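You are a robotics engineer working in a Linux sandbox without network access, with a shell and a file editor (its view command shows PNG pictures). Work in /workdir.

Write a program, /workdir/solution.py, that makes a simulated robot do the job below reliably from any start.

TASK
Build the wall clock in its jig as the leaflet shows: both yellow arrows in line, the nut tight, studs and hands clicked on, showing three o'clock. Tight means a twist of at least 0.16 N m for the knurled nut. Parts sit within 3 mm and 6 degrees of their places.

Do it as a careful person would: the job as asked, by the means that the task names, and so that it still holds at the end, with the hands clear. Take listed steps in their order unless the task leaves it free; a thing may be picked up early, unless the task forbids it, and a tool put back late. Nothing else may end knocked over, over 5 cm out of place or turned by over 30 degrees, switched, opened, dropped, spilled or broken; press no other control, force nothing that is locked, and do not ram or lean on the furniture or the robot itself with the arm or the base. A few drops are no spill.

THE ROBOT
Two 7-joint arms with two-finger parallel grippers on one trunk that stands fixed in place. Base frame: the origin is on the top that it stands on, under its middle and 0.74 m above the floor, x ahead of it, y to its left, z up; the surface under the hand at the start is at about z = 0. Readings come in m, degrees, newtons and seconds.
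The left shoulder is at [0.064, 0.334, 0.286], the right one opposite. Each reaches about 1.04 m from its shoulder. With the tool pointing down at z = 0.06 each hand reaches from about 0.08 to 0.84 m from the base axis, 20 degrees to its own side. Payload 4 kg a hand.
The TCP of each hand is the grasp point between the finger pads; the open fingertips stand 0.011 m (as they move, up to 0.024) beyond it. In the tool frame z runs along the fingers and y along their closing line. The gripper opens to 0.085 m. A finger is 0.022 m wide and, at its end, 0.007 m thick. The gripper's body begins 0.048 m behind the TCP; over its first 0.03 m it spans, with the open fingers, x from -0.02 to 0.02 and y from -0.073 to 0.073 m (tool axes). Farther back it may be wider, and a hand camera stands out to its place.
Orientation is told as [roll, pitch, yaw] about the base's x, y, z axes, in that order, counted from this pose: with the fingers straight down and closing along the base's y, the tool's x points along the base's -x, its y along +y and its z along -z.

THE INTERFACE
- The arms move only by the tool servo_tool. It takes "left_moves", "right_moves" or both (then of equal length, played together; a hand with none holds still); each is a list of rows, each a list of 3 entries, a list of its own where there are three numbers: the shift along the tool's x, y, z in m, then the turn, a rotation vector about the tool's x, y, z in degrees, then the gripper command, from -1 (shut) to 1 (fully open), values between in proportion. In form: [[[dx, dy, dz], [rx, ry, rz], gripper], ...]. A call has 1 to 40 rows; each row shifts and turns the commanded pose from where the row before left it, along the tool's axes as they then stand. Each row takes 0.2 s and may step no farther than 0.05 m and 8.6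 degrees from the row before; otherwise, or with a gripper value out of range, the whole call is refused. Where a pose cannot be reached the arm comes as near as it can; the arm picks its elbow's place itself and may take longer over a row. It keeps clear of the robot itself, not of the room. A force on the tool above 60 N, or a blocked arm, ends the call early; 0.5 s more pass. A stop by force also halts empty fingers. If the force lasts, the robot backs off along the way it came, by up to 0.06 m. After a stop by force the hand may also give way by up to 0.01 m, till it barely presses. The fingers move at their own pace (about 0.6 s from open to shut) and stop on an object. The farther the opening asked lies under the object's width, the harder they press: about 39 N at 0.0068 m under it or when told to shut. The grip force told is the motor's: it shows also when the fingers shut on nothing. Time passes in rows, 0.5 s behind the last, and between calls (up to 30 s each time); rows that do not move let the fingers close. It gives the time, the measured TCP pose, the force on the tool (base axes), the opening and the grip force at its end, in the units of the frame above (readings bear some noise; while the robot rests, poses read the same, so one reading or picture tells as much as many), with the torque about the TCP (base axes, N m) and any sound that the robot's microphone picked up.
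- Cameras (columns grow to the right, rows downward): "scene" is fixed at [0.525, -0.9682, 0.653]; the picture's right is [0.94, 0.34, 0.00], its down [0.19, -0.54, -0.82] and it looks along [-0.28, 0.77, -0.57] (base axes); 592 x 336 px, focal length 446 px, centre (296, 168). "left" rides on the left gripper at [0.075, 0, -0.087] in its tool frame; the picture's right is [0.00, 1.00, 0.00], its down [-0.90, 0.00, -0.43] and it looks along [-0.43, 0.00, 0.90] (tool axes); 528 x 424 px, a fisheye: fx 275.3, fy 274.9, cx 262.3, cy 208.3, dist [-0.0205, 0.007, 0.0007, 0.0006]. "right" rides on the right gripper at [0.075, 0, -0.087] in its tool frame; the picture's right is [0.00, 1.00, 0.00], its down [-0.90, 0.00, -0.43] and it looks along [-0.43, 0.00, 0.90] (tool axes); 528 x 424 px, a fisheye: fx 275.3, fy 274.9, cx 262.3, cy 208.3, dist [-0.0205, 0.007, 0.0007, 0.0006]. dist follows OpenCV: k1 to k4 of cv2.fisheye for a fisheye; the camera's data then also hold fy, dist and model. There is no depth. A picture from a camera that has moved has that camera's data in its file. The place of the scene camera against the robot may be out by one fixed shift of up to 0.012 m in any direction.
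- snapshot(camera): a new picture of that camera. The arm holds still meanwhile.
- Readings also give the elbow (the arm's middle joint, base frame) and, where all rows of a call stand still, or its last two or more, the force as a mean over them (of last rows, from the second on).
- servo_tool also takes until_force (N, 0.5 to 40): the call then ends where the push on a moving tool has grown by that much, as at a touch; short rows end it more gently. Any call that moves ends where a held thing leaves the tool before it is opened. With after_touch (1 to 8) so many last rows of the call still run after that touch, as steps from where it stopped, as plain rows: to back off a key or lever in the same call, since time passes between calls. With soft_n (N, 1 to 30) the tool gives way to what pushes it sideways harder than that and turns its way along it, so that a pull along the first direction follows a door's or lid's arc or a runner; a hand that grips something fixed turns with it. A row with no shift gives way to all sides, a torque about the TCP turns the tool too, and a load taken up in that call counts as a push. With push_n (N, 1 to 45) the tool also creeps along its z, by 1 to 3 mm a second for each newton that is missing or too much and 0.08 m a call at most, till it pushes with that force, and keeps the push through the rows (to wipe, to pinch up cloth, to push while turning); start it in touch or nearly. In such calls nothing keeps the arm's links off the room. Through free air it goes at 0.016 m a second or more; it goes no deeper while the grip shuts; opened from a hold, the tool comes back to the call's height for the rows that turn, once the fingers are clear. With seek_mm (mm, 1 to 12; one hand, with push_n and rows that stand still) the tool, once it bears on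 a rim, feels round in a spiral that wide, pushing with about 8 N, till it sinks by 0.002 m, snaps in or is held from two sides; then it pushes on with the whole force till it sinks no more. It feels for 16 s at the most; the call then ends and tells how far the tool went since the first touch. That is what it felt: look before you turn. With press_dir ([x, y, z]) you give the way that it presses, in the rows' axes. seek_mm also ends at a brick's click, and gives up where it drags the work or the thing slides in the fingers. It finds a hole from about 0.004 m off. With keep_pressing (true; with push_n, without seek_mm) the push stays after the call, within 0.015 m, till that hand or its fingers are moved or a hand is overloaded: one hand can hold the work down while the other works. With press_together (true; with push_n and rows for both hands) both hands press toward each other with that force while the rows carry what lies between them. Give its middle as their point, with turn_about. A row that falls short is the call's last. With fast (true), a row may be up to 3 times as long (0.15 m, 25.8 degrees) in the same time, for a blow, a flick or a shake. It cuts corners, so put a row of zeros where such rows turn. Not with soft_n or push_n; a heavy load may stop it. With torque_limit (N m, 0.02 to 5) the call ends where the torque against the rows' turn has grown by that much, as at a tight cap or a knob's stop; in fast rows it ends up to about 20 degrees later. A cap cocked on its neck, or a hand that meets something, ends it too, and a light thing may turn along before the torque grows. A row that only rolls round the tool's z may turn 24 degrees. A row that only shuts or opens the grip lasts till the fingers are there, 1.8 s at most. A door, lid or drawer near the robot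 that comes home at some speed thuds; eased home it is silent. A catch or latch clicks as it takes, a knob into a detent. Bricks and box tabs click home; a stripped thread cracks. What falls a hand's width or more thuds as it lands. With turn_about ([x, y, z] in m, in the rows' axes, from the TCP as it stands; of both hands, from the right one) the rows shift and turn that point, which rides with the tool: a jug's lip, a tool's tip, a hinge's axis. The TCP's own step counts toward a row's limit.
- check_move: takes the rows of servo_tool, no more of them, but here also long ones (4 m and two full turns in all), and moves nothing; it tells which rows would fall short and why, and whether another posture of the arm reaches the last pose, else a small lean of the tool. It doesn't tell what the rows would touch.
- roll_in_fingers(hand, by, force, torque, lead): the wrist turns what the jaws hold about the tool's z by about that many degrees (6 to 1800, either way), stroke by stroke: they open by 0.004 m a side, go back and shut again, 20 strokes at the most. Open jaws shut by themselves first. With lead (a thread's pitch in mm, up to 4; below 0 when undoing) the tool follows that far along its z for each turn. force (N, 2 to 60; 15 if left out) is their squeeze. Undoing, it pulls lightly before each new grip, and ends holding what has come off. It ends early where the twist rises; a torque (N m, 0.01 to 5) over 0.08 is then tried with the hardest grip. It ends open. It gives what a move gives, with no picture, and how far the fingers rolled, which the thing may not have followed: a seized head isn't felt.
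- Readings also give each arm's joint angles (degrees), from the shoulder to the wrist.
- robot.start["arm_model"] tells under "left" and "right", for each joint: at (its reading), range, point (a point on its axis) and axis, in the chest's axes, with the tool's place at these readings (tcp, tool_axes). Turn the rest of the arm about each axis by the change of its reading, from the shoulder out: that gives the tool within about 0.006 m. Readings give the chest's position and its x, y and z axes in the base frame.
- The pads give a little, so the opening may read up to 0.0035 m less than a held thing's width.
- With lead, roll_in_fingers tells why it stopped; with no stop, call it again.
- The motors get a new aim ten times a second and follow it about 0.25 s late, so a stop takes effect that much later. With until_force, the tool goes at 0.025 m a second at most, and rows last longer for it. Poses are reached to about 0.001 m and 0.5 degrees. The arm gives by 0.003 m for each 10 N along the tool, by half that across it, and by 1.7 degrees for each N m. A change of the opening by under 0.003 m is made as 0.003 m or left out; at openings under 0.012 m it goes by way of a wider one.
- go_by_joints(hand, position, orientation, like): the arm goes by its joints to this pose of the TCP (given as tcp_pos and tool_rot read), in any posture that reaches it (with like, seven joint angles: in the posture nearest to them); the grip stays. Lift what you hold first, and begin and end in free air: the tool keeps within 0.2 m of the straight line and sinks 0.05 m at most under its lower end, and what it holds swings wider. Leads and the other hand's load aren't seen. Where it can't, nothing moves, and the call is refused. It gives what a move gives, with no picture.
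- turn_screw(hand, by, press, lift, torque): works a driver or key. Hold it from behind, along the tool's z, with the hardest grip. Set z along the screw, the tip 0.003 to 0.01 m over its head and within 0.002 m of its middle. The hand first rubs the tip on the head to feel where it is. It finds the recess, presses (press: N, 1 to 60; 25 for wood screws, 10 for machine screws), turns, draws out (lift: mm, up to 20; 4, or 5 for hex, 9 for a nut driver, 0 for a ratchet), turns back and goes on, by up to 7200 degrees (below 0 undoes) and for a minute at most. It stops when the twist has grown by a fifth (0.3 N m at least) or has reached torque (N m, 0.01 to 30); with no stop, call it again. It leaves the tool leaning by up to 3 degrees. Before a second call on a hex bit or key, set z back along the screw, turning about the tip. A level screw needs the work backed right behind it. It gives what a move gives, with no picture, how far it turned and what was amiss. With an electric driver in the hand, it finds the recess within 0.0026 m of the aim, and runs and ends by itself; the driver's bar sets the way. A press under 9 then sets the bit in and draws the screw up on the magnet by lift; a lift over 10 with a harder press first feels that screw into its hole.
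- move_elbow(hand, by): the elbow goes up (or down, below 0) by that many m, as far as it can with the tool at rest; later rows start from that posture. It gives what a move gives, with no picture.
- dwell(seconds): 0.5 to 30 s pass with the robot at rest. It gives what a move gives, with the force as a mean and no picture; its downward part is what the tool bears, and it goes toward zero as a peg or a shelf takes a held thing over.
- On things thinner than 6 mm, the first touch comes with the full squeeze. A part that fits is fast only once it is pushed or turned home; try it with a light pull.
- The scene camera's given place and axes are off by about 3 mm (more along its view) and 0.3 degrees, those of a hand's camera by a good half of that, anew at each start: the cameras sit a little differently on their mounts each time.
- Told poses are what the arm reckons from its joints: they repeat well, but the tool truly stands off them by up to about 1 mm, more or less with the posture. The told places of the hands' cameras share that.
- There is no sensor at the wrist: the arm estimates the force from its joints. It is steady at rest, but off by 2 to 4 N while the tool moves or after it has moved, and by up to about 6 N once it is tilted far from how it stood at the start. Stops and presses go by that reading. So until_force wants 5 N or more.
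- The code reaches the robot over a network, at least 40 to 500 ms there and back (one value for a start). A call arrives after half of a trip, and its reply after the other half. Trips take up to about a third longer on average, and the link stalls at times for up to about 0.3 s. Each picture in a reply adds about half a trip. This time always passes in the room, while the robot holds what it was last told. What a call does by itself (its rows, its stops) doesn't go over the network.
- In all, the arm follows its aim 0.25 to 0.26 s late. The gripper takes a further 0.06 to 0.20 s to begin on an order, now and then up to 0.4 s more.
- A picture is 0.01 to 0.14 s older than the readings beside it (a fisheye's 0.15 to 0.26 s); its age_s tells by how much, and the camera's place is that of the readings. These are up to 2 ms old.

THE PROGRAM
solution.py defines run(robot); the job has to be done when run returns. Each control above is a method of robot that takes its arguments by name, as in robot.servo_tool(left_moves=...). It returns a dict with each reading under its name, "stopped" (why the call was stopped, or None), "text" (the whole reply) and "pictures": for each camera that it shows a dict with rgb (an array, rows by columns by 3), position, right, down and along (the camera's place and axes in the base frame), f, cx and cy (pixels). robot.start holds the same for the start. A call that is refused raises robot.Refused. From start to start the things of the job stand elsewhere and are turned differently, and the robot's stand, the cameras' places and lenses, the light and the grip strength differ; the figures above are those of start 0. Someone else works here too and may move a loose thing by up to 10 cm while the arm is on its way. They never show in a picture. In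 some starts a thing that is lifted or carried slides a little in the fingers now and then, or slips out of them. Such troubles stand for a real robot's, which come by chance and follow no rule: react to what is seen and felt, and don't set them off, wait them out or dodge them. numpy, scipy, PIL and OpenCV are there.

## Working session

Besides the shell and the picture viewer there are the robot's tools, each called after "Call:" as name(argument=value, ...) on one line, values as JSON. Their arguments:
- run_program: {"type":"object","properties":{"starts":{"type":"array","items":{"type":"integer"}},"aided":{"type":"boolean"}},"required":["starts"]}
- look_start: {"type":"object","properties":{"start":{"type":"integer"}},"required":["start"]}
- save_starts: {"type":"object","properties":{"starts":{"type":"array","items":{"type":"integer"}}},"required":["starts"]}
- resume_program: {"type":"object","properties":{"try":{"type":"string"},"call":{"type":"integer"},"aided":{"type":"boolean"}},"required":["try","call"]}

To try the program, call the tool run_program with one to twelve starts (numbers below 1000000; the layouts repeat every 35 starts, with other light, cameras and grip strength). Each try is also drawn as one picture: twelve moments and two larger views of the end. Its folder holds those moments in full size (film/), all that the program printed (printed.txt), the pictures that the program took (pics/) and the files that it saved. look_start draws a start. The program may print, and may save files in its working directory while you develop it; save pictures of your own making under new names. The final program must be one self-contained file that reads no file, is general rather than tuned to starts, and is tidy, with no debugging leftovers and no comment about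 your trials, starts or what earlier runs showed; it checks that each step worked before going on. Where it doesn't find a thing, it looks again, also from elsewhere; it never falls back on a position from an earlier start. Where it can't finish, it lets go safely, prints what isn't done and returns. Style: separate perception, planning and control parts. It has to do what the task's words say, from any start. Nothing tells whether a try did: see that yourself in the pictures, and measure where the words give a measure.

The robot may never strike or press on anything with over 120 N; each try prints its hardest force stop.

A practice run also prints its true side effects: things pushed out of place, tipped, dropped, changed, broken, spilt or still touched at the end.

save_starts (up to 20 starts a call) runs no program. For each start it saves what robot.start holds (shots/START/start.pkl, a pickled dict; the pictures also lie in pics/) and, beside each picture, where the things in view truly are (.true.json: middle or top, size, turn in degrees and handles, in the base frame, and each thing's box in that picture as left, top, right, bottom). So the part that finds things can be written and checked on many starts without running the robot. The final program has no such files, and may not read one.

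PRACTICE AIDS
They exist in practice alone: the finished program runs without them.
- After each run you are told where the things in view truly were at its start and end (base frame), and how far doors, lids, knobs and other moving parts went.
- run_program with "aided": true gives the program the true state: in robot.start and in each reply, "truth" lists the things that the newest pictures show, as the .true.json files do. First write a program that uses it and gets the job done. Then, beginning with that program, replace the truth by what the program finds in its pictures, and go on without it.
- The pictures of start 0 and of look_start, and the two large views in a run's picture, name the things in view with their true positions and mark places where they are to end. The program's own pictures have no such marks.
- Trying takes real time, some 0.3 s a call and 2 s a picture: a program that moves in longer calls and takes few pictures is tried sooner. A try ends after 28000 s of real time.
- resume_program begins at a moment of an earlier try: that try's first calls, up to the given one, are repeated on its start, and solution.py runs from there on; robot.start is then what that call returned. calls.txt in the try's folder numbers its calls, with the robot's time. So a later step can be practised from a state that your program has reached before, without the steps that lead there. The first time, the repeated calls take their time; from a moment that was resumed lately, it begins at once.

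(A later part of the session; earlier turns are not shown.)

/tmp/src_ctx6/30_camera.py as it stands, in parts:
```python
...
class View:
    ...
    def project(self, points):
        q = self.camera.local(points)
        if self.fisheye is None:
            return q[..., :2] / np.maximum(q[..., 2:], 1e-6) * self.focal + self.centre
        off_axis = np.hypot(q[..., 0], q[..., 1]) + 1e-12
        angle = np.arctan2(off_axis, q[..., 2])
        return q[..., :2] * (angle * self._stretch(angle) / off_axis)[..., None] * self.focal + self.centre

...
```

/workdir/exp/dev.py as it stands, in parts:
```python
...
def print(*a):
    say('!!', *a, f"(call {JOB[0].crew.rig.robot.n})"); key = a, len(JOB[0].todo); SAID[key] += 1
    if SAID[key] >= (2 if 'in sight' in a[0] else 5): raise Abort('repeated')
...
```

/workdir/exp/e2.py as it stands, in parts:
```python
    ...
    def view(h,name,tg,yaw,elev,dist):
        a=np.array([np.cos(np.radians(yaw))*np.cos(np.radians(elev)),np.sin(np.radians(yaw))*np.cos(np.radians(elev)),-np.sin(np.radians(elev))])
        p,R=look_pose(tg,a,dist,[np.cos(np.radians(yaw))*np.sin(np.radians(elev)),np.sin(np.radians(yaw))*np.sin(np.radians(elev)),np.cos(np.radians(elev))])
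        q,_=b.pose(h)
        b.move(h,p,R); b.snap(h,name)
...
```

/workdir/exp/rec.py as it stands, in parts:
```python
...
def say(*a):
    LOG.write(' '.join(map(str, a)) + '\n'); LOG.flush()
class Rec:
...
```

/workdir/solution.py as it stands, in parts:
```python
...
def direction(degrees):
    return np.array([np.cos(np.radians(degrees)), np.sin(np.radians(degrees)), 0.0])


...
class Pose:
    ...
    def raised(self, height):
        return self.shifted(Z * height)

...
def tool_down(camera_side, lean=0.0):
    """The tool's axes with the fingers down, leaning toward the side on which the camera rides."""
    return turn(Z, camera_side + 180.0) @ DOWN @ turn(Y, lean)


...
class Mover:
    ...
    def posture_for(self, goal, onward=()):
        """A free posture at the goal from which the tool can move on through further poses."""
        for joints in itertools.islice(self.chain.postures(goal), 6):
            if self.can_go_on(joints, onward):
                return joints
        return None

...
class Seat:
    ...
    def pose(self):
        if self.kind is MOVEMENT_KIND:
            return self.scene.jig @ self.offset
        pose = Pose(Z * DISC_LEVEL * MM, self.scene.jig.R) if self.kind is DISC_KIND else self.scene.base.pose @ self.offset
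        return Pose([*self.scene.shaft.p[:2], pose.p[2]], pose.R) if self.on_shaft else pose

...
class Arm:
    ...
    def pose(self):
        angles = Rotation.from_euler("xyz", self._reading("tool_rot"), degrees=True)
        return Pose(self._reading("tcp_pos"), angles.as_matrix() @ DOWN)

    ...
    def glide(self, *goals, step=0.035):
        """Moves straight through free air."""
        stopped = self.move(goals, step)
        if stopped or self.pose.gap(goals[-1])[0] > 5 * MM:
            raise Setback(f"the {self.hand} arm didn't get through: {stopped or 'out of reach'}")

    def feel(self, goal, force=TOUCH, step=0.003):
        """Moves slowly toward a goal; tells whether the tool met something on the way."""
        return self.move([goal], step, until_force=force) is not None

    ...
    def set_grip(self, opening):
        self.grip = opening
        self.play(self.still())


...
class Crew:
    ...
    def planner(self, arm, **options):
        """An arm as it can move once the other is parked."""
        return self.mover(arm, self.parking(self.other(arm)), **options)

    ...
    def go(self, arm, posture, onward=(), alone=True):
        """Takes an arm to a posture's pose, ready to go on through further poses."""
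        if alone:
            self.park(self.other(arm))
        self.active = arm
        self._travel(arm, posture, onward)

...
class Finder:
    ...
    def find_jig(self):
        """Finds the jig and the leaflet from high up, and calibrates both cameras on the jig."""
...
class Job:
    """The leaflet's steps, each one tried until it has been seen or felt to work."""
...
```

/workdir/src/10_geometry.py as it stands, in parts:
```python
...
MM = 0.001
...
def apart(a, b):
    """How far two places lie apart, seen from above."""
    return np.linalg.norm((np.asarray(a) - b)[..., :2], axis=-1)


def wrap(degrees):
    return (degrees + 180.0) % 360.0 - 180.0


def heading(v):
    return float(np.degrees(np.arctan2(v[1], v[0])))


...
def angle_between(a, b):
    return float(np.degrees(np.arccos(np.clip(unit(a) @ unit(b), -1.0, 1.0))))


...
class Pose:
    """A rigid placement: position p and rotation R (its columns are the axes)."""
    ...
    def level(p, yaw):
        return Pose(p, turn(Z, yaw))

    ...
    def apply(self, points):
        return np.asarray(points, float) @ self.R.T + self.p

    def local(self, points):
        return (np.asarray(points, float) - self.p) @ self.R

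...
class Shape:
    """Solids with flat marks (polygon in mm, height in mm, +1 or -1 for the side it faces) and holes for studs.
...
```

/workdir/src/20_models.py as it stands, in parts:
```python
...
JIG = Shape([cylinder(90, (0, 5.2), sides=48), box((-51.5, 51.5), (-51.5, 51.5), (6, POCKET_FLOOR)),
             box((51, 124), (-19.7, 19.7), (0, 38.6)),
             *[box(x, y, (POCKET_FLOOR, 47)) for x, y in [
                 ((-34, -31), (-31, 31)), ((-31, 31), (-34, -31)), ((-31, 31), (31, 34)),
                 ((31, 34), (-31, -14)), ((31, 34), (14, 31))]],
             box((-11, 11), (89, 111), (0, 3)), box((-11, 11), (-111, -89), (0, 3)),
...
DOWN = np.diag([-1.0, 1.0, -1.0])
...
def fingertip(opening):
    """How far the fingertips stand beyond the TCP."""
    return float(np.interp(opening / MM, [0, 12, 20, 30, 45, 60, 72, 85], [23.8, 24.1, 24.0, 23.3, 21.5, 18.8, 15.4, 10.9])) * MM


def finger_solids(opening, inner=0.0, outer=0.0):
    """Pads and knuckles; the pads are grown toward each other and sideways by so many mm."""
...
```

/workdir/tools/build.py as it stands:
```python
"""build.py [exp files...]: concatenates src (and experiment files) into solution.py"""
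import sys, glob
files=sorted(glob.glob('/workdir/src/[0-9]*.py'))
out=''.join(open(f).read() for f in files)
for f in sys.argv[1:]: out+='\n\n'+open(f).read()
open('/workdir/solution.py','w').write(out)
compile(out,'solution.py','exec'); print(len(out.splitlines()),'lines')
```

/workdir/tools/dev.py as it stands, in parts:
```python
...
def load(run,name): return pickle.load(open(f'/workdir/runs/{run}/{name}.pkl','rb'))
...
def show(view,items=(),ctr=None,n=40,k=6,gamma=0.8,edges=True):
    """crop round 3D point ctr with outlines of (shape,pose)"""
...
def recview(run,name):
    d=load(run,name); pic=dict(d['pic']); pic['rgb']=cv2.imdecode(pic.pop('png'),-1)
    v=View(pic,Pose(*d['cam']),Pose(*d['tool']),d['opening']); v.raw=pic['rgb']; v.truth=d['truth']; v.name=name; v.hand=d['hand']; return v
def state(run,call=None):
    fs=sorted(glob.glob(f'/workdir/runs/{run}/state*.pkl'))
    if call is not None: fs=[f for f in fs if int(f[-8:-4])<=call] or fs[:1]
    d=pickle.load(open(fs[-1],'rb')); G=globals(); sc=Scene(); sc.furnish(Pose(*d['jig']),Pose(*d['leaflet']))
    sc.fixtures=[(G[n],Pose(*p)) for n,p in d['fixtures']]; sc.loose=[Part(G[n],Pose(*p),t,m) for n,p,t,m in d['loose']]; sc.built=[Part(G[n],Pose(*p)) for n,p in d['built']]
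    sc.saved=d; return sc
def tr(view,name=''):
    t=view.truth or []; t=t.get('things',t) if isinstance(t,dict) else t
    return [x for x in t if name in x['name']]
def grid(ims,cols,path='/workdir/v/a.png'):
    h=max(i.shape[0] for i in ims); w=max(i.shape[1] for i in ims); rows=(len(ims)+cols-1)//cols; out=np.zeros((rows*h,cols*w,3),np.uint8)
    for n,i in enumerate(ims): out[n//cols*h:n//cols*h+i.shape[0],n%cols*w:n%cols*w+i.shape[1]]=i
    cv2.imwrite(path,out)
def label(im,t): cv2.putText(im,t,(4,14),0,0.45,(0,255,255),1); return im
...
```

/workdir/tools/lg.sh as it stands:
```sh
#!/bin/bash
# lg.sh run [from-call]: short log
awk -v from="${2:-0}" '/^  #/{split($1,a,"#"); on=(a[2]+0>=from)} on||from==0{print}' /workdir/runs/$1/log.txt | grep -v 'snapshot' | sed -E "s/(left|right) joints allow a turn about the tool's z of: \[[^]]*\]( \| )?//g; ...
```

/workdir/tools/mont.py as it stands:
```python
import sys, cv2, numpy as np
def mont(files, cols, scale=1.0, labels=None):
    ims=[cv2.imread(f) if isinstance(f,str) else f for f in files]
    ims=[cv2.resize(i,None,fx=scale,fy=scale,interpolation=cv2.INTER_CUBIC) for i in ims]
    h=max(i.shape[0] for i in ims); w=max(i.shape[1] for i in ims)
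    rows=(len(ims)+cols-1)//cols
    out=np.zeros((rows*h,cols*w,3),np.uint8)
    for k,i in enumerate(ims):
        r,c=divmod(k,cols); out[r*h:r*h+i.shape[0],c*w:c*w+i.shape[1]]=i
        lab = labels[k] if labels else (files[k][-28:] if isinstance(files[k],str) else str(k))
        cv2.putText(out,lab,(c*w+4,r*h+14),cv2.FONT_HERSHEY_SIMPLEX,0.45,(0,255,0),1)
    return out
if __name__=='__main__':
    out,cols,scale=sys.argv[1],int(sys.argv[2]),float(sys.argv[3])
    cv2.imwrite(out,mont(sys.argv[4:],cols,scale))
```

```bash
cd /workdir && cat > tools/see.py <<'E'
"""see.py RUN u,v,z half-size view... : crops round a jig-frame place; with the believed outlines of the checkpoint's fixtures"""
exec(open('/workdir/tools/dev.py').read())
import os
def jig_of(r):
    fs=glob.glob(f'/workdir/runs/{r}/state*.pkl')
    if fs: return state(r).jig
    L=int(r.split('start')[1])%35
    return Pose.level([.238,.18,0],0) if L in(9,11,21) else Pose.level([.289,-.0937,0],45) if L in(2,3,12,14,24,33) else Pose.level([.324,-.1287,0],45)
if __name__=='__main__':
    ims=[]
    for spec in sys.argv[1:]:
        r,pl,n,names=spec.split(':'); r=r if '_' in r else os.environ.get('R','032')+'_start'+r; J=jig_of(r); c=J.apply(np.array(pl.split(','),float)*MM); n=int(n)
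        for nm in names.split(','):
            v=recview(r,'v%04d'%int(nm)); ims.append(label(show(v,[(JIG,J)] if os.environ.get('J') else [],c,n,300/(2*n),gamma=0.7),f'{r[-3:]} {nm}'))
            t=[x for x in tr(v) if apart(np.array(x['centre']),c)<0.03]
            print(r,nm,[(x['name'][:5],np.round(J.local(np.array(x['centre']))*1000,1).tolist(),x['tilt'],round(wrap(x['yaw']-J.yaw))) for x in t])
    grid(ims,4)
E
grep -a '^> stock' runs/032_start106/log.txt | tail -4 | cut -c1-260; grep -a '^> stock' runs/032_start107/log.txt | tail -8 | cut -c1-260; tools/lg.sh 032_start107 200 230 | sed -n 1,22p
```

```text
> stock ['v0214', 'v0217'] at [ 20. -62.  12.]: [] white stud@[  -4.3 -116.1   11.5] tilt 180 yaw -49.1 tr 0.47 cpu 0.3
> stock ['v0220', 'v0223'] at [ 75. -32.  12.]: [] white stud@[124.5 -39.4   6.1] tilt 90 yaw 133.5 tr 0.56 cpu 1.1
> stock ['v0231', 'v0234'] at [  -4.3 -116.1   10.2]: ['whit 0.47'] minute hand@[ -25.7 -147.7    9.7] tilt 13 yaw -91.3 tr 0.71; white stud@[   1.3 -116.7    8.1] tilt 0 yaw 164.1 tr 0.38 cpu 2.1
> stock ['v0248', 'v0251'] at [   1.4 -116.3    9.4]: ['whit 0.38'] minute hand@[ -25.7 -147.7    9.7] tilt 13 yaw -91.3 tr 0.71; white stud@[   3.8 -111.6    9. ] tilt 109 yaw -100.3 tr 0.58 cpu 1.3
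> stock ['v0156', 'v0159'] at [141.4  70.9   6.4]: ['gold 1.00'] gold stud@[112.6 116.    6.5] tilt 0 yaw -85.4 tr 0.67; gold stud@[141.2  71.6   6.6] tilt 0 yaw 7.5 tr 0.47 cpu 1.3
> stock ['v0177', 'v0180'] at [-127.5   84.6    5.8]: ['whit 1.00'] white stud@[-160.2   46.     5.9] tilt 90 yaw -17.5 tr 0.58; white stud@[-126.2   85.9    5.9] tilt 90 yaw -83.0 tr 0.45 cpu 1.3
> stock ['v0187', 'v0190'] at [-63.4 -24.7  12.7]: ['gold 0.54'] white stud@[-118.6  -41.2    6. ] tilt 90 yaw 175.4 tr 0.50; gold stud@[-62.  -24.1  11.7] tilt 0 yaw -16.0 tr 0.59 cpu 1.2
> stock ['v0198', 'v0201'] at [12.1 69.4 11.1]: ['whit 0.61'] white stud@[25.6 70.1 11.1] tilt 90 yaw 82.6 tr 0.43 cpu 1.2
> stock ['v0214', 'v0217'] at [25.8 71.3 11.1]: ['whit 0.43'] white stud@[25.6 70.6 11.1] tilt 90 yaw 92.6 tr 0.38 cpu 1.6
> stock ['v0231', 'v0234'] at [26.7 71.8 11.1]: ['whit 0.38'] white stud@[25.9 70.7 11.1] tilt 90 yaw 93.1 tr 0.63 cpu 2.2
> stock ['v0245', 'v0248'] at [26.7 72.  11.1]: ['whit 0.63'] white stud@[25.7 70.7 11.1] tilt 90 yaw 92.5 tr 0.61 cpu 1.1
> stock ['v0260', 'v0263'] at [25.7 71.9 11.1]: ['whit 0.61'] white stud@[25.2 70.6 11.1] tilt 90 yaw 92.3 tr 0.44 cpu 1.2
 #200 dwell {'seconds': 0.5} t=473.3 
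> stock ['v0198', 'v0201'] at [12.1 69.4 11.1]: ['whit 0.61'] white stud@[25.6 70.1 11.1] tilt 90 yaw 82.6 tr 0.43 cpu 1.2
> search white stud missing 0 spared 0
> move white stud@[25.6 70.1 11.1] tilt 90 yaw 82.6 tr 0.43 -> rest None left cost 3.4 slant 90 spare 2.0 w 15.5
 #202 {} t=491.2 l n=1 p=[296.9 -84.8 99.1] r=[-0.1, -0.2, -105.1] F=[-2.2, 1.1, -0.4] w=0.02 g=0.0 
 #203 {} t=493.3 l n=7 p=[256.5 -24.4 77.5] r=[0.1, 0.1, -142.5] F=[0.7, -0.6, -1.2] w=0.02 g=0.0 
 #204 dwell {'seconds': 0.5} t=494.4 
> confirm v0205 True white stud@[25.6 70.1 11.1] tilt 90 yaw 82.6 tr 0.43 cpu 0.0
 #206 {} t=495.4 l n=1 p=[256.5 -24.7 77.4] r=[0.0, 0.1, -142.3] F=[0.6, -0.3, -1.2] w=0.02 g=0.1 
 #207 {'until_force': 8.0} t=497.8 l n=15 p=[256.4 -24.8 58.1] r=[0.1, 0.1, -142.3] F=[-0.9, 0.8, 1.3] w=0.02 g=0.1 STOP9
 #208 {} t=498.7 l n=1 p=[255.2 -24.1 77.6] r=[0.1, 0.1, -142.3] F=[0.5, -0.7, -0.6] w=0.02 g=0.0 
!! Setback: something is in the way at the white stud. (call 208)
 #209 {} t=499.7 l n=2 p=[255.7 -24.2 107.7] r=[0.1, 0.1, -142.3] F=[-0.5, 1.1, -2.0] w=0.02 g=0.1 
 #210 go_by_joints {} t=502.4 l n=0 p=[411.8 115.8 379.9] r=[13.8, -0.2, -109.4] F=[-0.7, 0.9, -1.1] w=0.02 g=0.1 
 #211 go_by_joints {} t=505.0 l n=0 p=[246.3 329. 625.8] r=[28.4, -7.4, -76.6] F=[0.6, 1.7, -0.1] w=0.02 g=0.0 
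 #212 {} t=509.6 r n=19 p=[291.4 -84.7 98.3] r=[-0.1, -0.1, -118.9] F=[-0.4, 3.0, 0.4] w=0.0299 g=0.2 
 #213 dwell {'seconds': 0.5} t=510.7 
 #215 {} t=512.4 r n=4 p=[186.4 -26.1 98.9] r=[0.2, 0.0, -118.9] F=[0.9, 0.3, 0.5] w=0.0299 g=0.1 
 #216 dwell {'seconds': 0.5} t=513.5 
> stock ['v0214', 'v0217'] at [25.8 71.3 11.1]: ['whit 0.43'] white stud@[25.6 70.6 11.1] tilt 90 yaw 92.6 tr 0.38 cpu 1.6
> search white stud missing 0 spared 0
> move white stud@[25.6 70.6 11.1] tilt 90 yaw 92.6 tr 0.38 -> rest None left cost 4.9 slant 90 spare 3.5 w 15.5
```

```bash
cd /workdir && python3 tools/see.py 106:0,-114,8:25:214,217,248,251 107:25,70,11:35:198,205,245,253 107:-62,-24,12:35:187,190 113:-60,10,12:60:1 2>&1 | cut -c1-200; ls runs/032_start113/*.pkl | tail -8;  grep -a '^[>!=]' runs/032_start113/log.txt | grep -av '^> stock\|^> search' | cut -c1-200 | tail -42
```

```text
032_start106 214 [('white', [-2.3, -112.6, 8.0], 107, -34)]
032_start106 217 [('white', [-2.3, -112.6, 8.0], 107, -34)]
032_start106 248 [('white', [4.0, -113.3, 8.0], 105, -12)]
032_start106 251 [('white', [4.0, -113.3, 8.0], 105, -12)]
032_start107 198 [('white', [26.0, 72.6, 12.0], 90, 2)]
032_start107 205 [('white', [26.0, 72.6, 12.0], 90, 2)]
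032_start107 245 [('white', [26.0, 72.6, 12.0], 90, 2)]
032_start107 253 [('white', [26.0, 72.6, 12.0], 90, 2)]
032_start107 187 [('gold ', [-63.1, -23.5, 14.0], 0, -167)]
032_start107 190 [('gold ', [-63.1, -23.5, 14.0], 0, -167)]
Traceback (most recent call last):
  File "/workdir/tools/see.py", line 14, in <module>
    v=recview(r,'v%04d'%int(nm)); ims.append(label(show(v,[(JIG,J)] if os.environ.get('J') else [],c,n,300/(2*n),gamma=0.7),f'{r[-3:]} {nm}'))
  File "<string>", line 52, in recview
  File "<string>", line 6, in load
FileNotFoundError: [Errno 2] No such file or directory: '/workdir/runs/032_start113/v0001.pkl'
runs/032_start113/v0402.pkl
runs/032_start113/v0405.pkl
runs/032_start113/v0408.pkl
runs/032_start113/v0411.pkl
runs/032_start113/v0415.pkl
runs/032_start113/v0419.pkl
runs/032_start113/v0422.pkl
runs/032_start113/v0429.pkl
> inventory movement:1 minute hand:1 hour hand:1 knurled nut:1 rubber washer:1 steel washer:1 gold stud:4 white stud:9 disc:1 fixtures 4 cpu 73.6
> move white stud@[ -0.8 -99.8  12.4] tilt 132 yaw -116.9 tr 0.31 -> rest 90 right cost 1.6 slant 120 spare 6.0 w 11.8
> confirm v0144 False white stud@[ -0.8 -99.8  12.4] tilt 132 yaw -116.9 tr 0.31 cpu 0.2
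!! Setback: the white stud isn't where it was. (call 144)
> shove gold stud@[-65.2 -20.6  11.7] tilt 0 yaw -19.8 tr 0.53
> shoved True cpu 5.6
> shove white stud@[ -8.7 -59.2  11.2] tilt 90 yaw -127.9 tr 0.52
> shoved True cpu 7.5
> shove gold stud@[-65.4 -20.7  11.7] tilt 0 yaw -3.9 tr 0.62
> shoved True cpu 4.8
> shove white stud@[ -8.4 -59.3  11.2] tilt 90 yaw -126.5 tr 0.61
> shoved True cpu 7.0
> shove gold stud@[-64.9 -20.7  11.7] tilt 0 yaw -20.1 tr 0.51
> shoved True cpu 4.9
> shove white stud@[ -8.7 -58.8  11.2] tilt 90 yaw -128.8 tr 0.52
> shoved True cpu 7.3
> shove gold stud@[-63.9  -8.7  11.3] tilt 45 yaw 83.9 tr 0.43
> shoved True cpu 3.3
> shove white stud@[-24.7 -60.2  11.2] tilt 90 yaw -139.1 tr 0.59
> shoved False cpu 4.2
> shove gold stud@[-61.4  -2.1  11.3] tilt 45 yaw -120.6 tr 0.30
> shoved True cpu 3.4
> move gold stud@[-63.3  -4.8  11.7] tilt 0 yaw 93.9 tr 0.43 -> rest 0 left cost 2.2 slant 0 spare 6.0 w 17.6
> confirm v0329 True gold stud@[-63.3  -4.8  11.7] tilt 0 yaw 93.9 tr 0.43 cpu 0.0
!! Setback: the fingers missed the gold stud. (call 334)
> move gold stud@[-61.3  -6.9  11.9] tilt 16 yaw 175.2 tr 0.33 -> rest 0 left cost 3.9 slant 15 spare 2.0 w 17.6
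> confirm v0429 True gold stud@[-61.3  -6.9  11.9] tilt 16 yaw 175.2 tr 0.33 cpu 0.0
!! Setback: the left arm didn't get through: stopped in row 2 (left hand): the arm was blocked (hand on something outside); the commanded pose is now the measured one. (call 433)
!! Setback: the left arm didn't get through: stopped in row 4 (left hand): the arm was blocked (hand on something outside); the commanded pose is now the measured one. (call 435)
!! Setback: the left arm didn't get through: stopped in row 4 (left hand): the arm was blocked (hand on something outside); the commanded pose is now the measured one. (call 437)
!! Setback: the left arm didn't get through: stopped in row 4 (left hand): the arm was blocked (hand on something outside); the commanded pose is now the measured one. (call 439)
!! Setback: the left arm didn't get through: stopped in row 4 (left hand): the arm was blocked (hand on something outside); the commanded pose is now the measured one. (call 441)
!! Setback: the left arm didn't get through: stopped in row 4 (left hand): the arm was blocked (hand on something outside); the commanded pose is now the measured one. (call 443)
!! ABORT repeated
!! END 1058.9 cpu 309.980106573 MB 181
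```

```bash
cd /workdir && python3 tools/see.py 106:0,-114,8:25:214,217,248,251 107:25,70,11:35:198,205,245,253 107:-62,-24,12:35:187,190 113:-62,-5,12:50:422,429 2>&1 | cut -c1-200 | tail -3; tools/lg.sh 032_start113 428 230 | sed -n 1,12p
```

```text
032_start107 190 [('gold ', [-63.1, -23.5, 14.0], 0, -167)]
032_start113 422 [('gold ', [-63.9, -8.7, 13.0], 43, -180)]
032_start113 429 [('gold ', [-63.9, -8.7, 13.0], 43, -180)]
 #428 dwell {'seconds': 0.5} t=1038.8 
> confirm v0429 True gold stud@[-61.3 -6.9 11.9] tilt 16 yaw 175.2 tr 0.33 cpu 0.0
 #430 {} t=1039.7 l n=1 p=[ 279.6 -184.4 80.9] r=[-3.9, 0.1, -154.4] F=[0.9, 0.2, -0.6] w=0.0216 g=0.1 
 #431 {'until_force': 8.0} t=1043.7 l n=16 p=[ 278.5 -181.7 35.8] r=[-3.9, 0.1, -154.4] F=[1.0, -0.1, 0.1] w=0.0216 g=0.0 
 #432 {} t=1045.0 l n=1 p=[ 278.1 -180.6 37.2] r=[-3.3, 0.2, -154.5] F=[-1.0, 4.4, 2.7] w=0.014 g=26.4 
 #433 {} t=1046.5 l n=2 p=[ 281.3 -179. 44.9] r=[-1.9, -0.3, -153.2] F=[-0.1, 2.3, -1.6] w=0.0092 g=26.9 stopped in row 2 (left hand): the arm was blocked (hand on something outside); the commanded pose is now the measured one
 TEXT stops so far: 1 | stopped in row 2 (left hand): the arm was blocked (hand on something outside); the commanded pose is now the measured one
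!! Setback: the left arm didn't get through: stopped in row 2 (left hand): the arm was blocked (hand on something outside); the commanded pose is now the measured one. (call 433)
 #434 {} t=1047.5 l n=2 p=[ 281.5 -179. 45. ] r=[-2.7, -0.5, -153.0] F=[8.8, -16.1, -33.6] w=0.0096 g=26.6 
 TEXT stops so far: 1
 #435 {} t=1049.1 l n=12 p=[ 281.6 -179.1 45.5] r=[-3.2, -0.9, -152.4] F=[-1.0, 3.8, -1.6] w=0.0096 g=27.0 stopped in row 4 (left hand): the arm was blocked (hand on something outside); the commanded pose is now the measured one
 TEXT stops so far: 2 | stopped in row 4 (left hand): the arm was blocked (hand on something outside); the commanded pose is now the measured one
```

View /workdir/v/a.png

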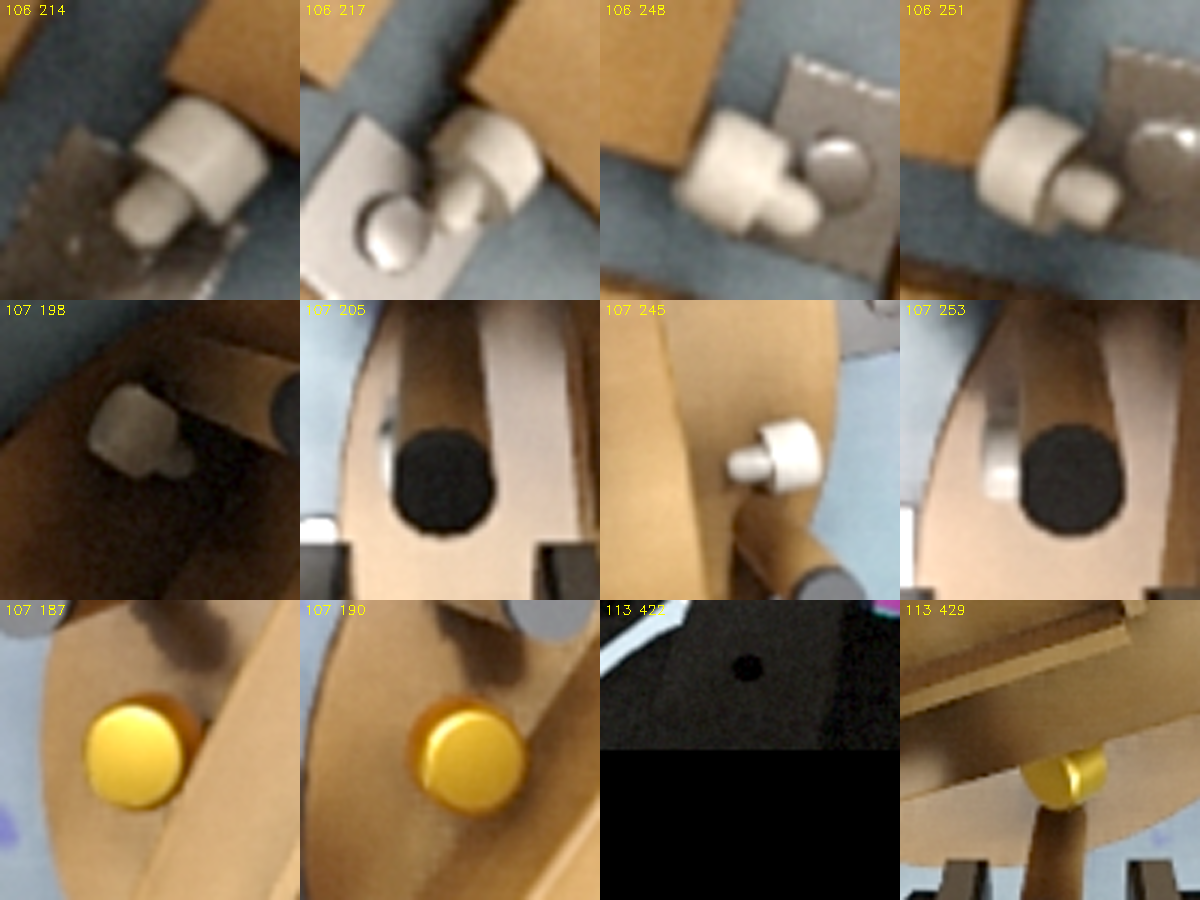

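```bash
cd /workdir && cat > /tmp/t2.py <<'E'
exec(open('/workdir/tools/see.py').read().split("if __name__")[0])
import re
for r in sorted(glob.glob('/workdir/runs/032_start*')):
    r=r.split('/')[-1]; J=jig_of(r); L=open(f'/workdir/runs/{r}/log.txt').read().split('\n'); ctx=''
    for i,l in enumerate(L):
        if l.startswith(('> shove ','> move')): ctx=l[2:60]
        m=re.match(r"  #(\d+) servo_tool \{'until_force': ([\d.]+)\}.* n=(\d+) p=\[(.*?)\] r=(\[.*?\]) F=(\[.*?\]) w=([\d.]+).*?(stopped in row (\d+))?",l)
        if m and 'stopped' in l:
            T=Pose(np.array(m[4].split(),float)*MM,Rotation.from_euler('xyz',eval(m[5]),degrees=True).as_matrix()@DOWN); w=float(m[7]); tip=J.local(T.apply(Z*fingertip(w)))*1000
            if (ctx.startswith('shove') or 'in the way' in L[i+2]+L[i+3]+L[i+4]+L[i+5]):
                print(r[-3:],m[1],ctx,'| tip',np.round(tip,1),'line',round(wrap(heading(T.R[:,1])-J.yaw)),'lean %.0f to %.0f'%(angle_between(T.axis,-Z),wrap(heading(-T.axis)-J.yaw)),'w',w,'row',re.search(r'row (\d+)',l)[1] if 'row ' in l else '-','/',m[3])
E
python3 /tmp/t2.py
```

```text
107 183 shove gold stud@[-63.4 -24.7  11.7] tilt 0 yaw -42.4 tr 0. | tip [-60.9  -0.1  41.2] line -15 lean 20 to -105 w 0.0 row 10 / 15
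107 207 move white stud@[25.6 70.1 11.1] tilt 90 yaw 82.6 tr 0.43  | tip [25.7 71.7 34.1] line -97 lean 0 to 128 w 0.02 row 9 / 15
107 226 move white stud@[25.6 70.6 11.1] tilt 90 yaw 92.6 tr 0.38  | tip [19.8 72.3 34.2] line 92 lean 0 to 2 w 0.0229 row 9 / 15
107 240 move white stud@[25.9 70.7 11.1] tilt 90 yaw 93.1 tr 0.63  | tip [19.9 72.9 34.2] line 92 lean 0 to -43 w 0.0229 row 9 / 15
107 255 move white stud@[25.7 70.7 11.1] tilt 90 yaw 92.5 tr 0.61  | tip [18.5 73.1 34.1] line -87 lean 0 to 119 w 0.022 row 9 / 15
107 269 move white stud@[25.2 70.6 11.1] tilt 90 yaw 92.3 tr 0.44  | tip [17.7 72.3 34.2] line -88 lean 0 to 92 w 0.022 row 9 / 16
111 919 shove minute hand@[  -4.5 -154.5   15.1] tilt 90 yaw -89.8 | tip [ -18.3 -164.5   18.2] line 30 lean 20 to -59 w 0.0 row 5 / 11
113 154 shove gold stud@[-65.2 -20.6  11.7] tilt 0 yaw -19.8 tr 0. | tip [-64.7   2.3  47.3] line 0 lean 20 to -89 w 0.0 row 8 / 16
113 164 shove white stud@[ -8.7 -59.2  11.2] tilt 90 yaw -127.9 tr | tip [  9.5 -64.4  29. ] line 90 lean 0 to 135 w 0.0 row 10 / 15
113 174 shove gold stud@[-65.4 -20.7  11.7] tilt 0 yaw -3.9 tr 0.6 | tip [-64.6   3.3  47.5] line 180 lean 20 to -91 w 0.0 row 8 / 16
113 184 shove white stud@[ -8.4 -59.3  11.2] tilt 90 yaw -126.5 tr | tip [ 10.1 -64.3  26. ] line -90 lean 0 to 0 w 0.0 row 10 / 15
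113 216 shove gold stud@[-63.9  -8.7  11.3] tilt 45 yaw 83.9 tr 0. | tip [-64.9 -27.7  33. ] line -180 lean 20 to -89 w 0.0 row 12 / 16
113 317 shove gold stud@[-61.4  -2.1  11.3] tilt 45 yaw -120.6 tr  | tip [-62.2 -21.2  36.5] line 0 lean 20 to -91 w 0.0 row 11 / 15
114 309 move knurled nut@[ -75.7 -241.8    8.3] tilt 0 yaw -91.4 t | tip [ -75.7 -241.3   18.4] line -29 lean 0 to 16 w 0.0352 row 15 / 15
```

```bash
cd /workdir && cat > /tmp/t3.py <<'E'
exec(open('/workdir/tools/see.py').read().split("if __name__")[0])
r='032_start107'; J=jig_of(r); ims=[]
for n in ('v0205','v0253'):
    v=recview(r,n); H=Shape(finger_solids(v.opening),spacing=2)
    ims.append(show(v,[(H,v.tool)],v.tool.apply([0,0,.005]),60,5,gamma=0.45))
for n,c in (('v0245',(20,45,30)),('v0187',(-50,-20,30))):
    v=recview(r,n); ims.append(show(v,[(JIG,J)],J.apply(np.array(c)*MM),100,3,gamma=0.6))
grid(ims,2)
E
python3 /tmp/t3.py
```

```text
(no output)
```

View /workdir/v/a.png

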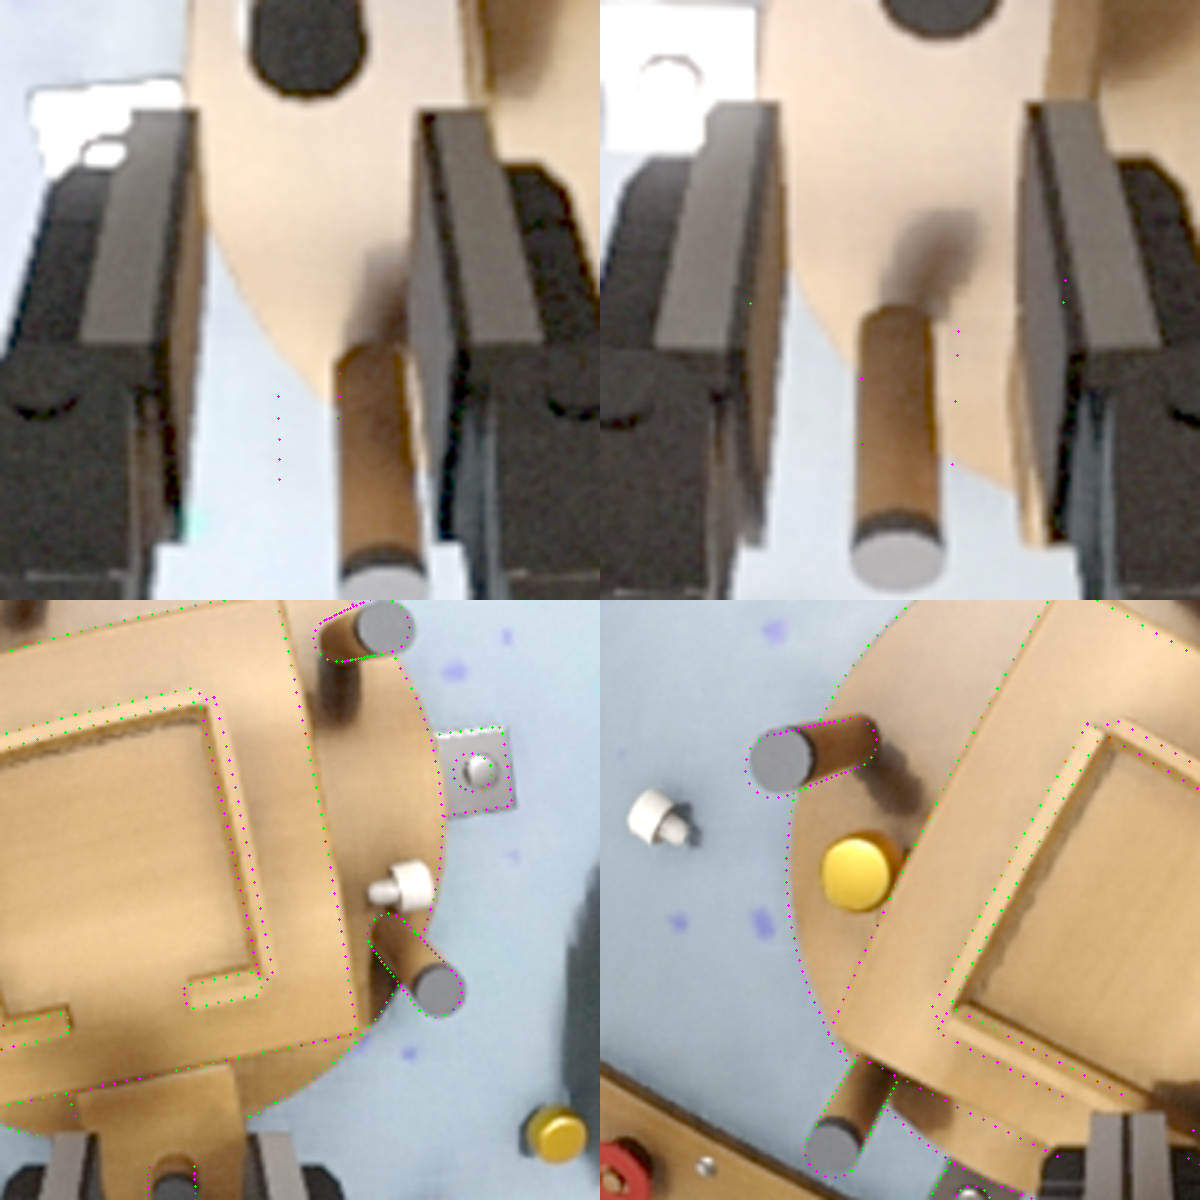

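```bash
cd /workdir && cat > /tmp/t3.py <<'E'
exec(open('/workdir/tools/see.py').read().split("if __name__")[0])
r='032_start107'; v=recview(r,'v0253'); n=60;k=5
u=v.project(v.tool.apply([0,0,.005])); x0,y0=int(u[0])-n,int(u[1])-n
def ray(px,py):
    d=v.ray(np.array([(px-600+.5)/k-.5+x0,(py+.5)/k-.5+y0])); return v.tool.local(v.camera.p)*1000,v.tool.R.T@d
tip=fingertip(v.opening)*1000; print(v.opening,tip)
def at(p,axis,val):
    o,d=ray(*p); q=o+d*(val-o[axis])/d[axis]; return np.round([q[0],abs(q[1])-v.opening*500,tip-q[2]],1)
for p in [(1030,103),(1097,103),(780,103),(712,103),(1158,345),(657,345)]: print('pad',p,at(p,0,11))
for p in [(1150,157),(655,157)]: print('step',p,at(p,2,tip-6))
for x in (5,6.5,8):
  print(x,[at(p,0,x).tolist() for p in [(1150,157),(655,157),(1178,190),(626,190),(1198,250),(606,250)]])
v=recview(r,'v0205')
im=show(v,[],v.tool.apply([0,0,-.015]),110,4,gamma=0.35)
cv2.imwrite('/workdir/v/a.png',im)
E
python3 /tmp/t3.py
```

```text
0.022 23.86
pad (1030, 103) [11.   0.5  4.2]
pad (1097, 103) [11.   6.5  4.3]
pad (780, 103) [11.  -0.   4.2]
pad (712, 103) [11.   6.1  4.3]
pad (1158, 345) [11.   6.6 37.6]
pad (657, 345) [11.   6.4 37.5]
step (1150, 157) [ 6.2 11.6  6. ]
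step (655, 157) [ 6.2 11.5  6. ]
5 [[5.0, 12.0, 4.2], [5.0, 11.9, 4.2], [5.0, 13.7, 9.7], [5.0, 13.7, 9.7], [5.0, 13.9, 18.7], [5.0, 14.0, 18.7]]
6.5 [[6.5, 11.5, 6.4], [6.5, 11.4, 6.5], [6.5, 13.2, 11.8], [6.5, 13.2, 11.9], [6.5, 13.3, 20.7], [6.5, 13.5, 20.7]]
8 [[8.0, 11.0, 8.7], [8.0, 10.9, 8.8], [8.0, 12.6, 14.0], [8.0, 12.7, 14.0], [8.0, 12.7, 22.6], [8.0, 13.0, 22.6]]
```

```bash
cd /workdir && cat > /tmp/t2.py <<'E'
exec(open('/workdir/tools/see.py').read().split("if __name__")[0])
import re
rows=[]; W=collections.defaultdict(list)
for r in sorted(glob.glob('/workdir/runs/032_start*')):
    r=r.split('/')[-1]; J=jig_of(r); L=[l for l in open(f'/workdir/runs/{r}/log.txt').read().split('\n') if 'TEXT' not in l]; ctx=''
    for i,l in enumerate(L):
        if l.startswith(('> shove ','> move')): ctx=l
        m=re.match(r"  #(\d+) servo_tool \{'until_force': 6.0\}.* n=(\d+) p=\[(.*?)\] r=(\[.*?\]) F=(\[.*?\]) w=([\d.]+)",l)
        if m and "'until_force': 8.0" in L[i-1]:
            T=Pose(np.array(m[3].split(),float)*MM,Rotation.from_euler('xyz',eval(m[4]),degrees=True).as_matrix()@DOWN); w=float(m[6])
            P=T.apply([[x*.011,y*(w/2+e),fingertip(w)] for x in(-1,1) for y in(-1,1) for e in(0,.007)])
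            w2=re.search(r' w=([\d.]+) g=([\d.]+)',L[i+1])
            rows.append((round(angle_between(T.axis,-Z)),round(P[:,2].min()*1000,1),'stopped' in l,eval(m[5])[2],ctx.split()[2],float(w2[1])*1000))
        if "'until_force': 8.0" in l and ctx.startswith('> move'):
            j=i+1+("'until_force': 6.0" in L[i+1]); w2=re.search(r' w=([\d.]+) g=([\d.]+)',L[j]); mm=re.match(r'> move (.*?)@.* w ([\d.]+)',ctx)
            if w2 and mm: W[mm[1],mm[2]].append(round(float(w2[1])*1000,1))
for lean in sorted({r[0]//8 for r in rows}):
    rr=[r for r in rows if r[0]//8==lean]; print(rr[0][0],len(rr),'z',sorted(r[1] for r in rr),'stopped',sum(r[2] for r in rr))
for k,v in W.items(): print(k,sorted(v))
E
python3 /tmp/t2.py | sed 's/np.float64(\([-0-9.]*\))/\1/g' | cut -c1-900
```

```text
0 12 z [2.7, 6.4, 7.9, 8.2, 8.3, 8.3, 8.3, 8.4, 8.4, 8.6, 9.2, 18.3] stopped 3
12 10 z [-0.8, -0.7, -0.7, -0.6, -0.6, -0.4, 0.0, 0.4, 5.5, 18.0] stopped 0
23 1 z [7.1] stopped 0
31 31 z [-0.8, -0.7, -0.7, -0.4, -0.3, -0.2, -0.1, -0.1, 0.0, -0.0, -0.0, 0.1, 0.1, 0.2, 0.2, 0.2, 0.2, 0.3, 0.3, 0.3, 0.3, 0.3, 0.3, 0.4, 0.4, 0.7, 0.7, 0.7, 1.1, 1.3, 1.5] stopped 13
34 3 z [-0.2, 8.1, 8.2] stopped 1
45 33 z [-0.5, -0.5, -0.1, -0.1, 0.0, 0.0, 0.0, -0.0, -0.0, 0.0, 0.1, 0.1, 0.1, 0.1, 0.1, 0.1, 0.2, 0.2, 0.2, 0.2, 0.3, 0.3, 0.3, 0.3, 0.3, 0.3, 0.3, 0.4, 0.4, 0.6, 0.6, 0.7, 8.2] stopped 9
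58 13 z [-0.1, -0.0, 0.0, 0.2, 0.2, 0.2, 0.3, 0.3, 0.3, 0.3, 0.4, 0.5, 4.0] stopped 7
('movement', '55.6') [55.9, 55.9, 55.9, 56.0, 56.0, 56.0, 56.0, 56.0, 56.0, 56.1]
('rubber washer', '26.0') [25.1, 25.2, 25.2, 25.2, 25.3, 25.5, 25.5, 25.6, 25.6, 59.9, 60.0, 60.3, 60.5, 60.5, 60.5, 60.5, 60.8, 60.8, 60.8, 60.9]
('steel washer', '22.8') [21.3, 21.3, 21.3, 21.8, 22.4, 22.4, 22.7, 22.9, 22.9]
('knurled nut', '23.2') [20.0, 23.1, 23.1, 23.2, 23.2, 23.4, 23.5, 23.7, 23.7, 23.7, 24.1, 35.2]
('gold stud', '17.6') [0.0, 12.0, 14.0, 17.1, 17.1, 17.1, 17.1, 17.1, 17.2, 17.2, 17.3, 17.5, 17.5, 17.6, 17.6, 17.6, 17.6, 17.6, 17.6, 17.6, 17.7, 17.8, 17.8, 17.8, 17.9, 17.9, 17.9, 17.9, 17.9, 17.9, 17.9, 17.9, 17.9, 17.9, 17.9, 17.9, 18.0, 18.0, 18.0, 18.1, 18.1, 18.1]
('white stud', '11.8') [0.0, 0.0, 0.0, 0.0, 11.1, 11.2, 11.5, 11.5, 11.5, 11.5, 11.6, 11.6, 11.7, 11.9, 11.9, 11.9, 11.9, 11.9, 11.9, 11.9, 11.9, 11.9, 11.9, 11.9, 11.9, 11.9, 11.9, 11.9, 11.9, 11.9, 11.9, 11.9, 11.9, 11.9, 11.9, 11.9, 11.9, 11.9, 12.0, 12.0, 12.0, 12.0, 12.0, 12.0, 12.0, 12.0, 12.0, 12.0, 12.0, 12.0, 12.0, 12.0, 12.0, 12.0, 12.0, 12.0, 12.0, 12.0, 12.0, 12.0, 12.0, 12.0, 12.0, 12.0, 12.0, 12.0, 12.0, 12.0, 12.0, 12.0, 12.0, 12.0, 12.0, 12.0, 12.0, 12.0, 12.0, 12.0, 12.0, 12.1, 12.1, 12.1, 12.1, 12.1, 12.1, 12.1, 12.1, 12.1, 12.1, 12.2, 12.2, 12.2, 12.2, 12.2, 12.3, 12.3, 12.3, 12.3, 12.3, 12.3, 12.3, 12.3, 12.3, 12.3, 12.3, 12.3, 12.3, 12.3, 12.3, 12.3, 12.3, 12.4, 12.4, 12.4, 12.4, 12.4, 12.4, 12.4, 12.4, 12.4, 12.4, 12.4, 12.4, 12.4, 12.4, 12.4, 12.4, 12.4, 12.4, 12.4, 12.4, 12.4, 12.4, 12.4, 12.4, 12.4, 12.4, 12.4, 12.4, 12.4, 12.5, 12.5, 12.5, 12.5, 12.5, 12.5, 12.5
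('white stud', '15.5') [15.9, 15.9, 15.9, 16.0, 16.0, 16.0, 16.0, 16.0, 16.1, 16.1, 16.5, 16.5, 20.0, 22.0, 22.0, 22.9, 22.9]
('hour hand', '14.0') [13.7, 13.9, 13.9, 14.1, 14.3]
('minute hand', '14.0') [13.9, 14.0, 14.1, 14.1, 14.1]
```

```bash
cd /workdir && cat > /tmp/t4.py <<'E'
exec(open('/workdir/tools/see.py').read().split("if __name__")[0])
for s in range(35):
    J=jig_of(f'xx_start{s}'); seen={}
    for f in glob.glob(f'/workdir/shots/{s}/**/*.true.json',recursive=True):
        t=json.load(open(f)); t=t.get('things',t) if isinstance(t,dict) else t
        for x in t:
            p=J.local(np.array(x['centre']))*1000
            if 'stud' in x['name'] and (np.hypot(*p[:2])<100 or (p[0]>0 and p[0]<135 and abs(p[1])<35) or (abs(p[0])<22 and abs(p[1])<122)): seen[tuple(np.round(p).astype(int).tolist())]=f"{x['name'][0]} t{x['tilt']} y{round(wrap(x['yaw']-J.yaw))}"
    if seen: print(s,'; '.join(f'{v} {k}' for k,v in seen.items()))
E
python3 /tmp/t4.py
```

```text
1 w t107 y-34 (-2, -113, 8)
2 g t0 y-167 (-63, -24, 14); w t90 y-76 (13, 70, 12)
6 w t90 y-81 (15, -103, 6); w t90 y1 (63, -35, 12)
7 w t90 y24 (13, -87, 12)
8 w t90 y54 (-9, -60, 12)
12 w t90 y-88 (0, -67, 12)
13 w t90 y-52 (133, -29, 6)
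14 w t90 y-160 (109, 32, 6)
16 w t90 y-99 (111, 30, 6)
17 w t90 y-145 (-65, 5, 12)
19 g t44 y-180 (-17, -115, 7); w t90 y-48 (63, 57, 12)
21 w t90 y-4 (-8, 61, 12)
23 g t0 y-180 (1, -64, 14); w t90 y154 (-18, 84, 12)
24 g t0 y-42 (-21, -67, 14); w t90 y-23 (66, -47, 12)
26 w t90 y90 (20, 63, 12)
31 g t0 y-35 (-65, 11, 14)
34 g t0 y-2 (-14, 71, 14)
```

```bash
cd /workdir && cat > exp/p1.py <<'E'
def run(robot):
    rec = Rec(robot); job = Job(rec); job.finder.find_jig(); crew = job.crew; J = job.scene.jig; arm = crew.right
    which = int(os.getcwd().split('start')[-1]) // 35 if 'start' in os.getcwd() else None
    say('> cwd', os.getcwd(), which)
    peg = np.array([40.05, -69.4, 0]); way = direction(-20); side = direction(-110)
    def probe(tag, d, aside, spin):
        tool = J @ Pose((peg + way * (5.75 + d) + side * aside + Z * 60) * MM + Z * fingertip(0), tool_down(spin))
        if tag == 'first':
            crew.go(arm, crew.planner(arm).posture_for(tool.raised(0.03), [tool.raised(-0.05)])); return
        arm.glide(tool); hit = arm.feel(tool.raised(-0.052), 6.0, 0.002)
        tip = J.local(arm.pose.apply(Z * fingertip(0))) * 1000
        say('> probe', tag, d, aside, 'hit', hit, 'above tip %.1f' % (52 - tip[2]), 'd %.1f' % ((tip - peg) @ way - 5.75), 'F', rec_force())
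        arm.glide(tool)
    rec_force = lambda: job.crew.rig.readings['right_wrist_force']
    arm.set_grip(0.0); probe('first', 10, 0, -110)
    for d in (5, 7.5, 9, 11, 12.5, 14, 15.5, 17, 19, 22, 25, 28, 31, 34): probe('y', d, 0, -110)
    for d, a in ((9, 10), (12, 10), (15, 10), (9, 13), (12, 13), (15, 13), (20, 13), (20, 17)): probe('y', d, a, -110)
    probe('first', 10, 0, -20)
    for d in (10, 11.5, 12.5, 14, 16, 18, 20): probe('x', d, 0, -20)
    for d in (5, 7, 9, 11, 13, 15, 18): probe('x', d, 15, -20)
E
python3 tools/build.py exp/rec.py exp/p1.py && python3 -c "
import ast;ast.parse(open('/workdir/solution.py').read())"
```

```text
2882 lines
```

Call:
run_program(starts=[0], aided=true)

```text
start 0: the program ran to its end; ended at 332 s after 135 calls; force stops 0; side effects: none; picture: runs/033_start0/film.png
truly, at the start (base frame, m): clock movement middle [0.059, -0.157, 0.026], turned -17.0 degrees; rubber washer middle [0.356, -0.302, 0.019], turned -45.0 degrees; poured disc middle [0.214, 0.066, 0.057], turned -20.0 degrees; steel washer middle [0.392, -0.339, 0.019], turned -45.0 degrees; knurled nut middle [0.467, -0.342, 0.012], turned 41.0 degrees; hour hand middle [0.408, -0.296, 0.022], turned -51.0 degrees; minute hand middle [0.471, -0.287, 0.018], turned -135.0 degrees; gold hour stud middle [0.26, -0.408, 0.008], turned -149.0 degrees; white hour stud middle [0.216, -0.215, 0.006], turned -86.0 degrees; white hour stud middle [0.629, -0.381, 0.006], turned 169.0 degrees; gold hour stud middle [0.204, -0.339, 0.008], turned 172.0 degrees; white hour stud middle [0.434, -0.006, 0.006], turned 36.0 degrees; white hour stud middle [0.321, -0.37, 0.006], turned -72.0 degrees; gold hour stud middle [0.687, -0.23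, 0.008], turned -142.0 degrees; white hour stud middle [0.691, -0.112, 0.006], turned 11.0 degrees; white hour stud middle [0.574, -0.308, 0.006], turned -75.0 degrees
truly, at the end (base frame, m): clock movement middle [0.059, -0.157, 0.026], turned -17.0 degrees; rubber washer middle [0.356, -0.302, 0.019], turned -45.0 degrees; poured disc middle [0.214, 0.066, 0.057], turned -20.0 degrees; steel washer middle [0.392, -0.339, 0.019], turned -45.0 degrees; knurled nut middle [0.467, -0.342, 0.012], turned 41.0 degrees; hour hand middle [0.408, -0.296, 0.022], turned -51.0 degrees; minute hand middle [0.471, -0.287, 0.018], turned -135.0 degrees; gold hour stud middle [0.26, -0.408, 0.008], turned -149.0 degrees; white hour stud middle [0.216, -0.215, 0.006], turned -86.0 degrees; white hour stud middle [0.629, -0.381, 0.006], turned 169.0 degrees; gold hour stud middle [0.204, -0.339, 0.008], turned 172.0 degrees; white hour stud middle [0.434, -0.006, 0.006], turned 36.0 degrees; white hour stud middle [0.321, -0.37, 0.006], turned -72.0 degrees; gold hour stud middle [0.687, -0.23, 0.008], turned -142.0 degrees; white hour stud middle [0.691, -0.112, 0.006], turned 11.0 degrees; white hour stud middle [0.574, -0.308, 0.006], turned -75.0 degrees
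```

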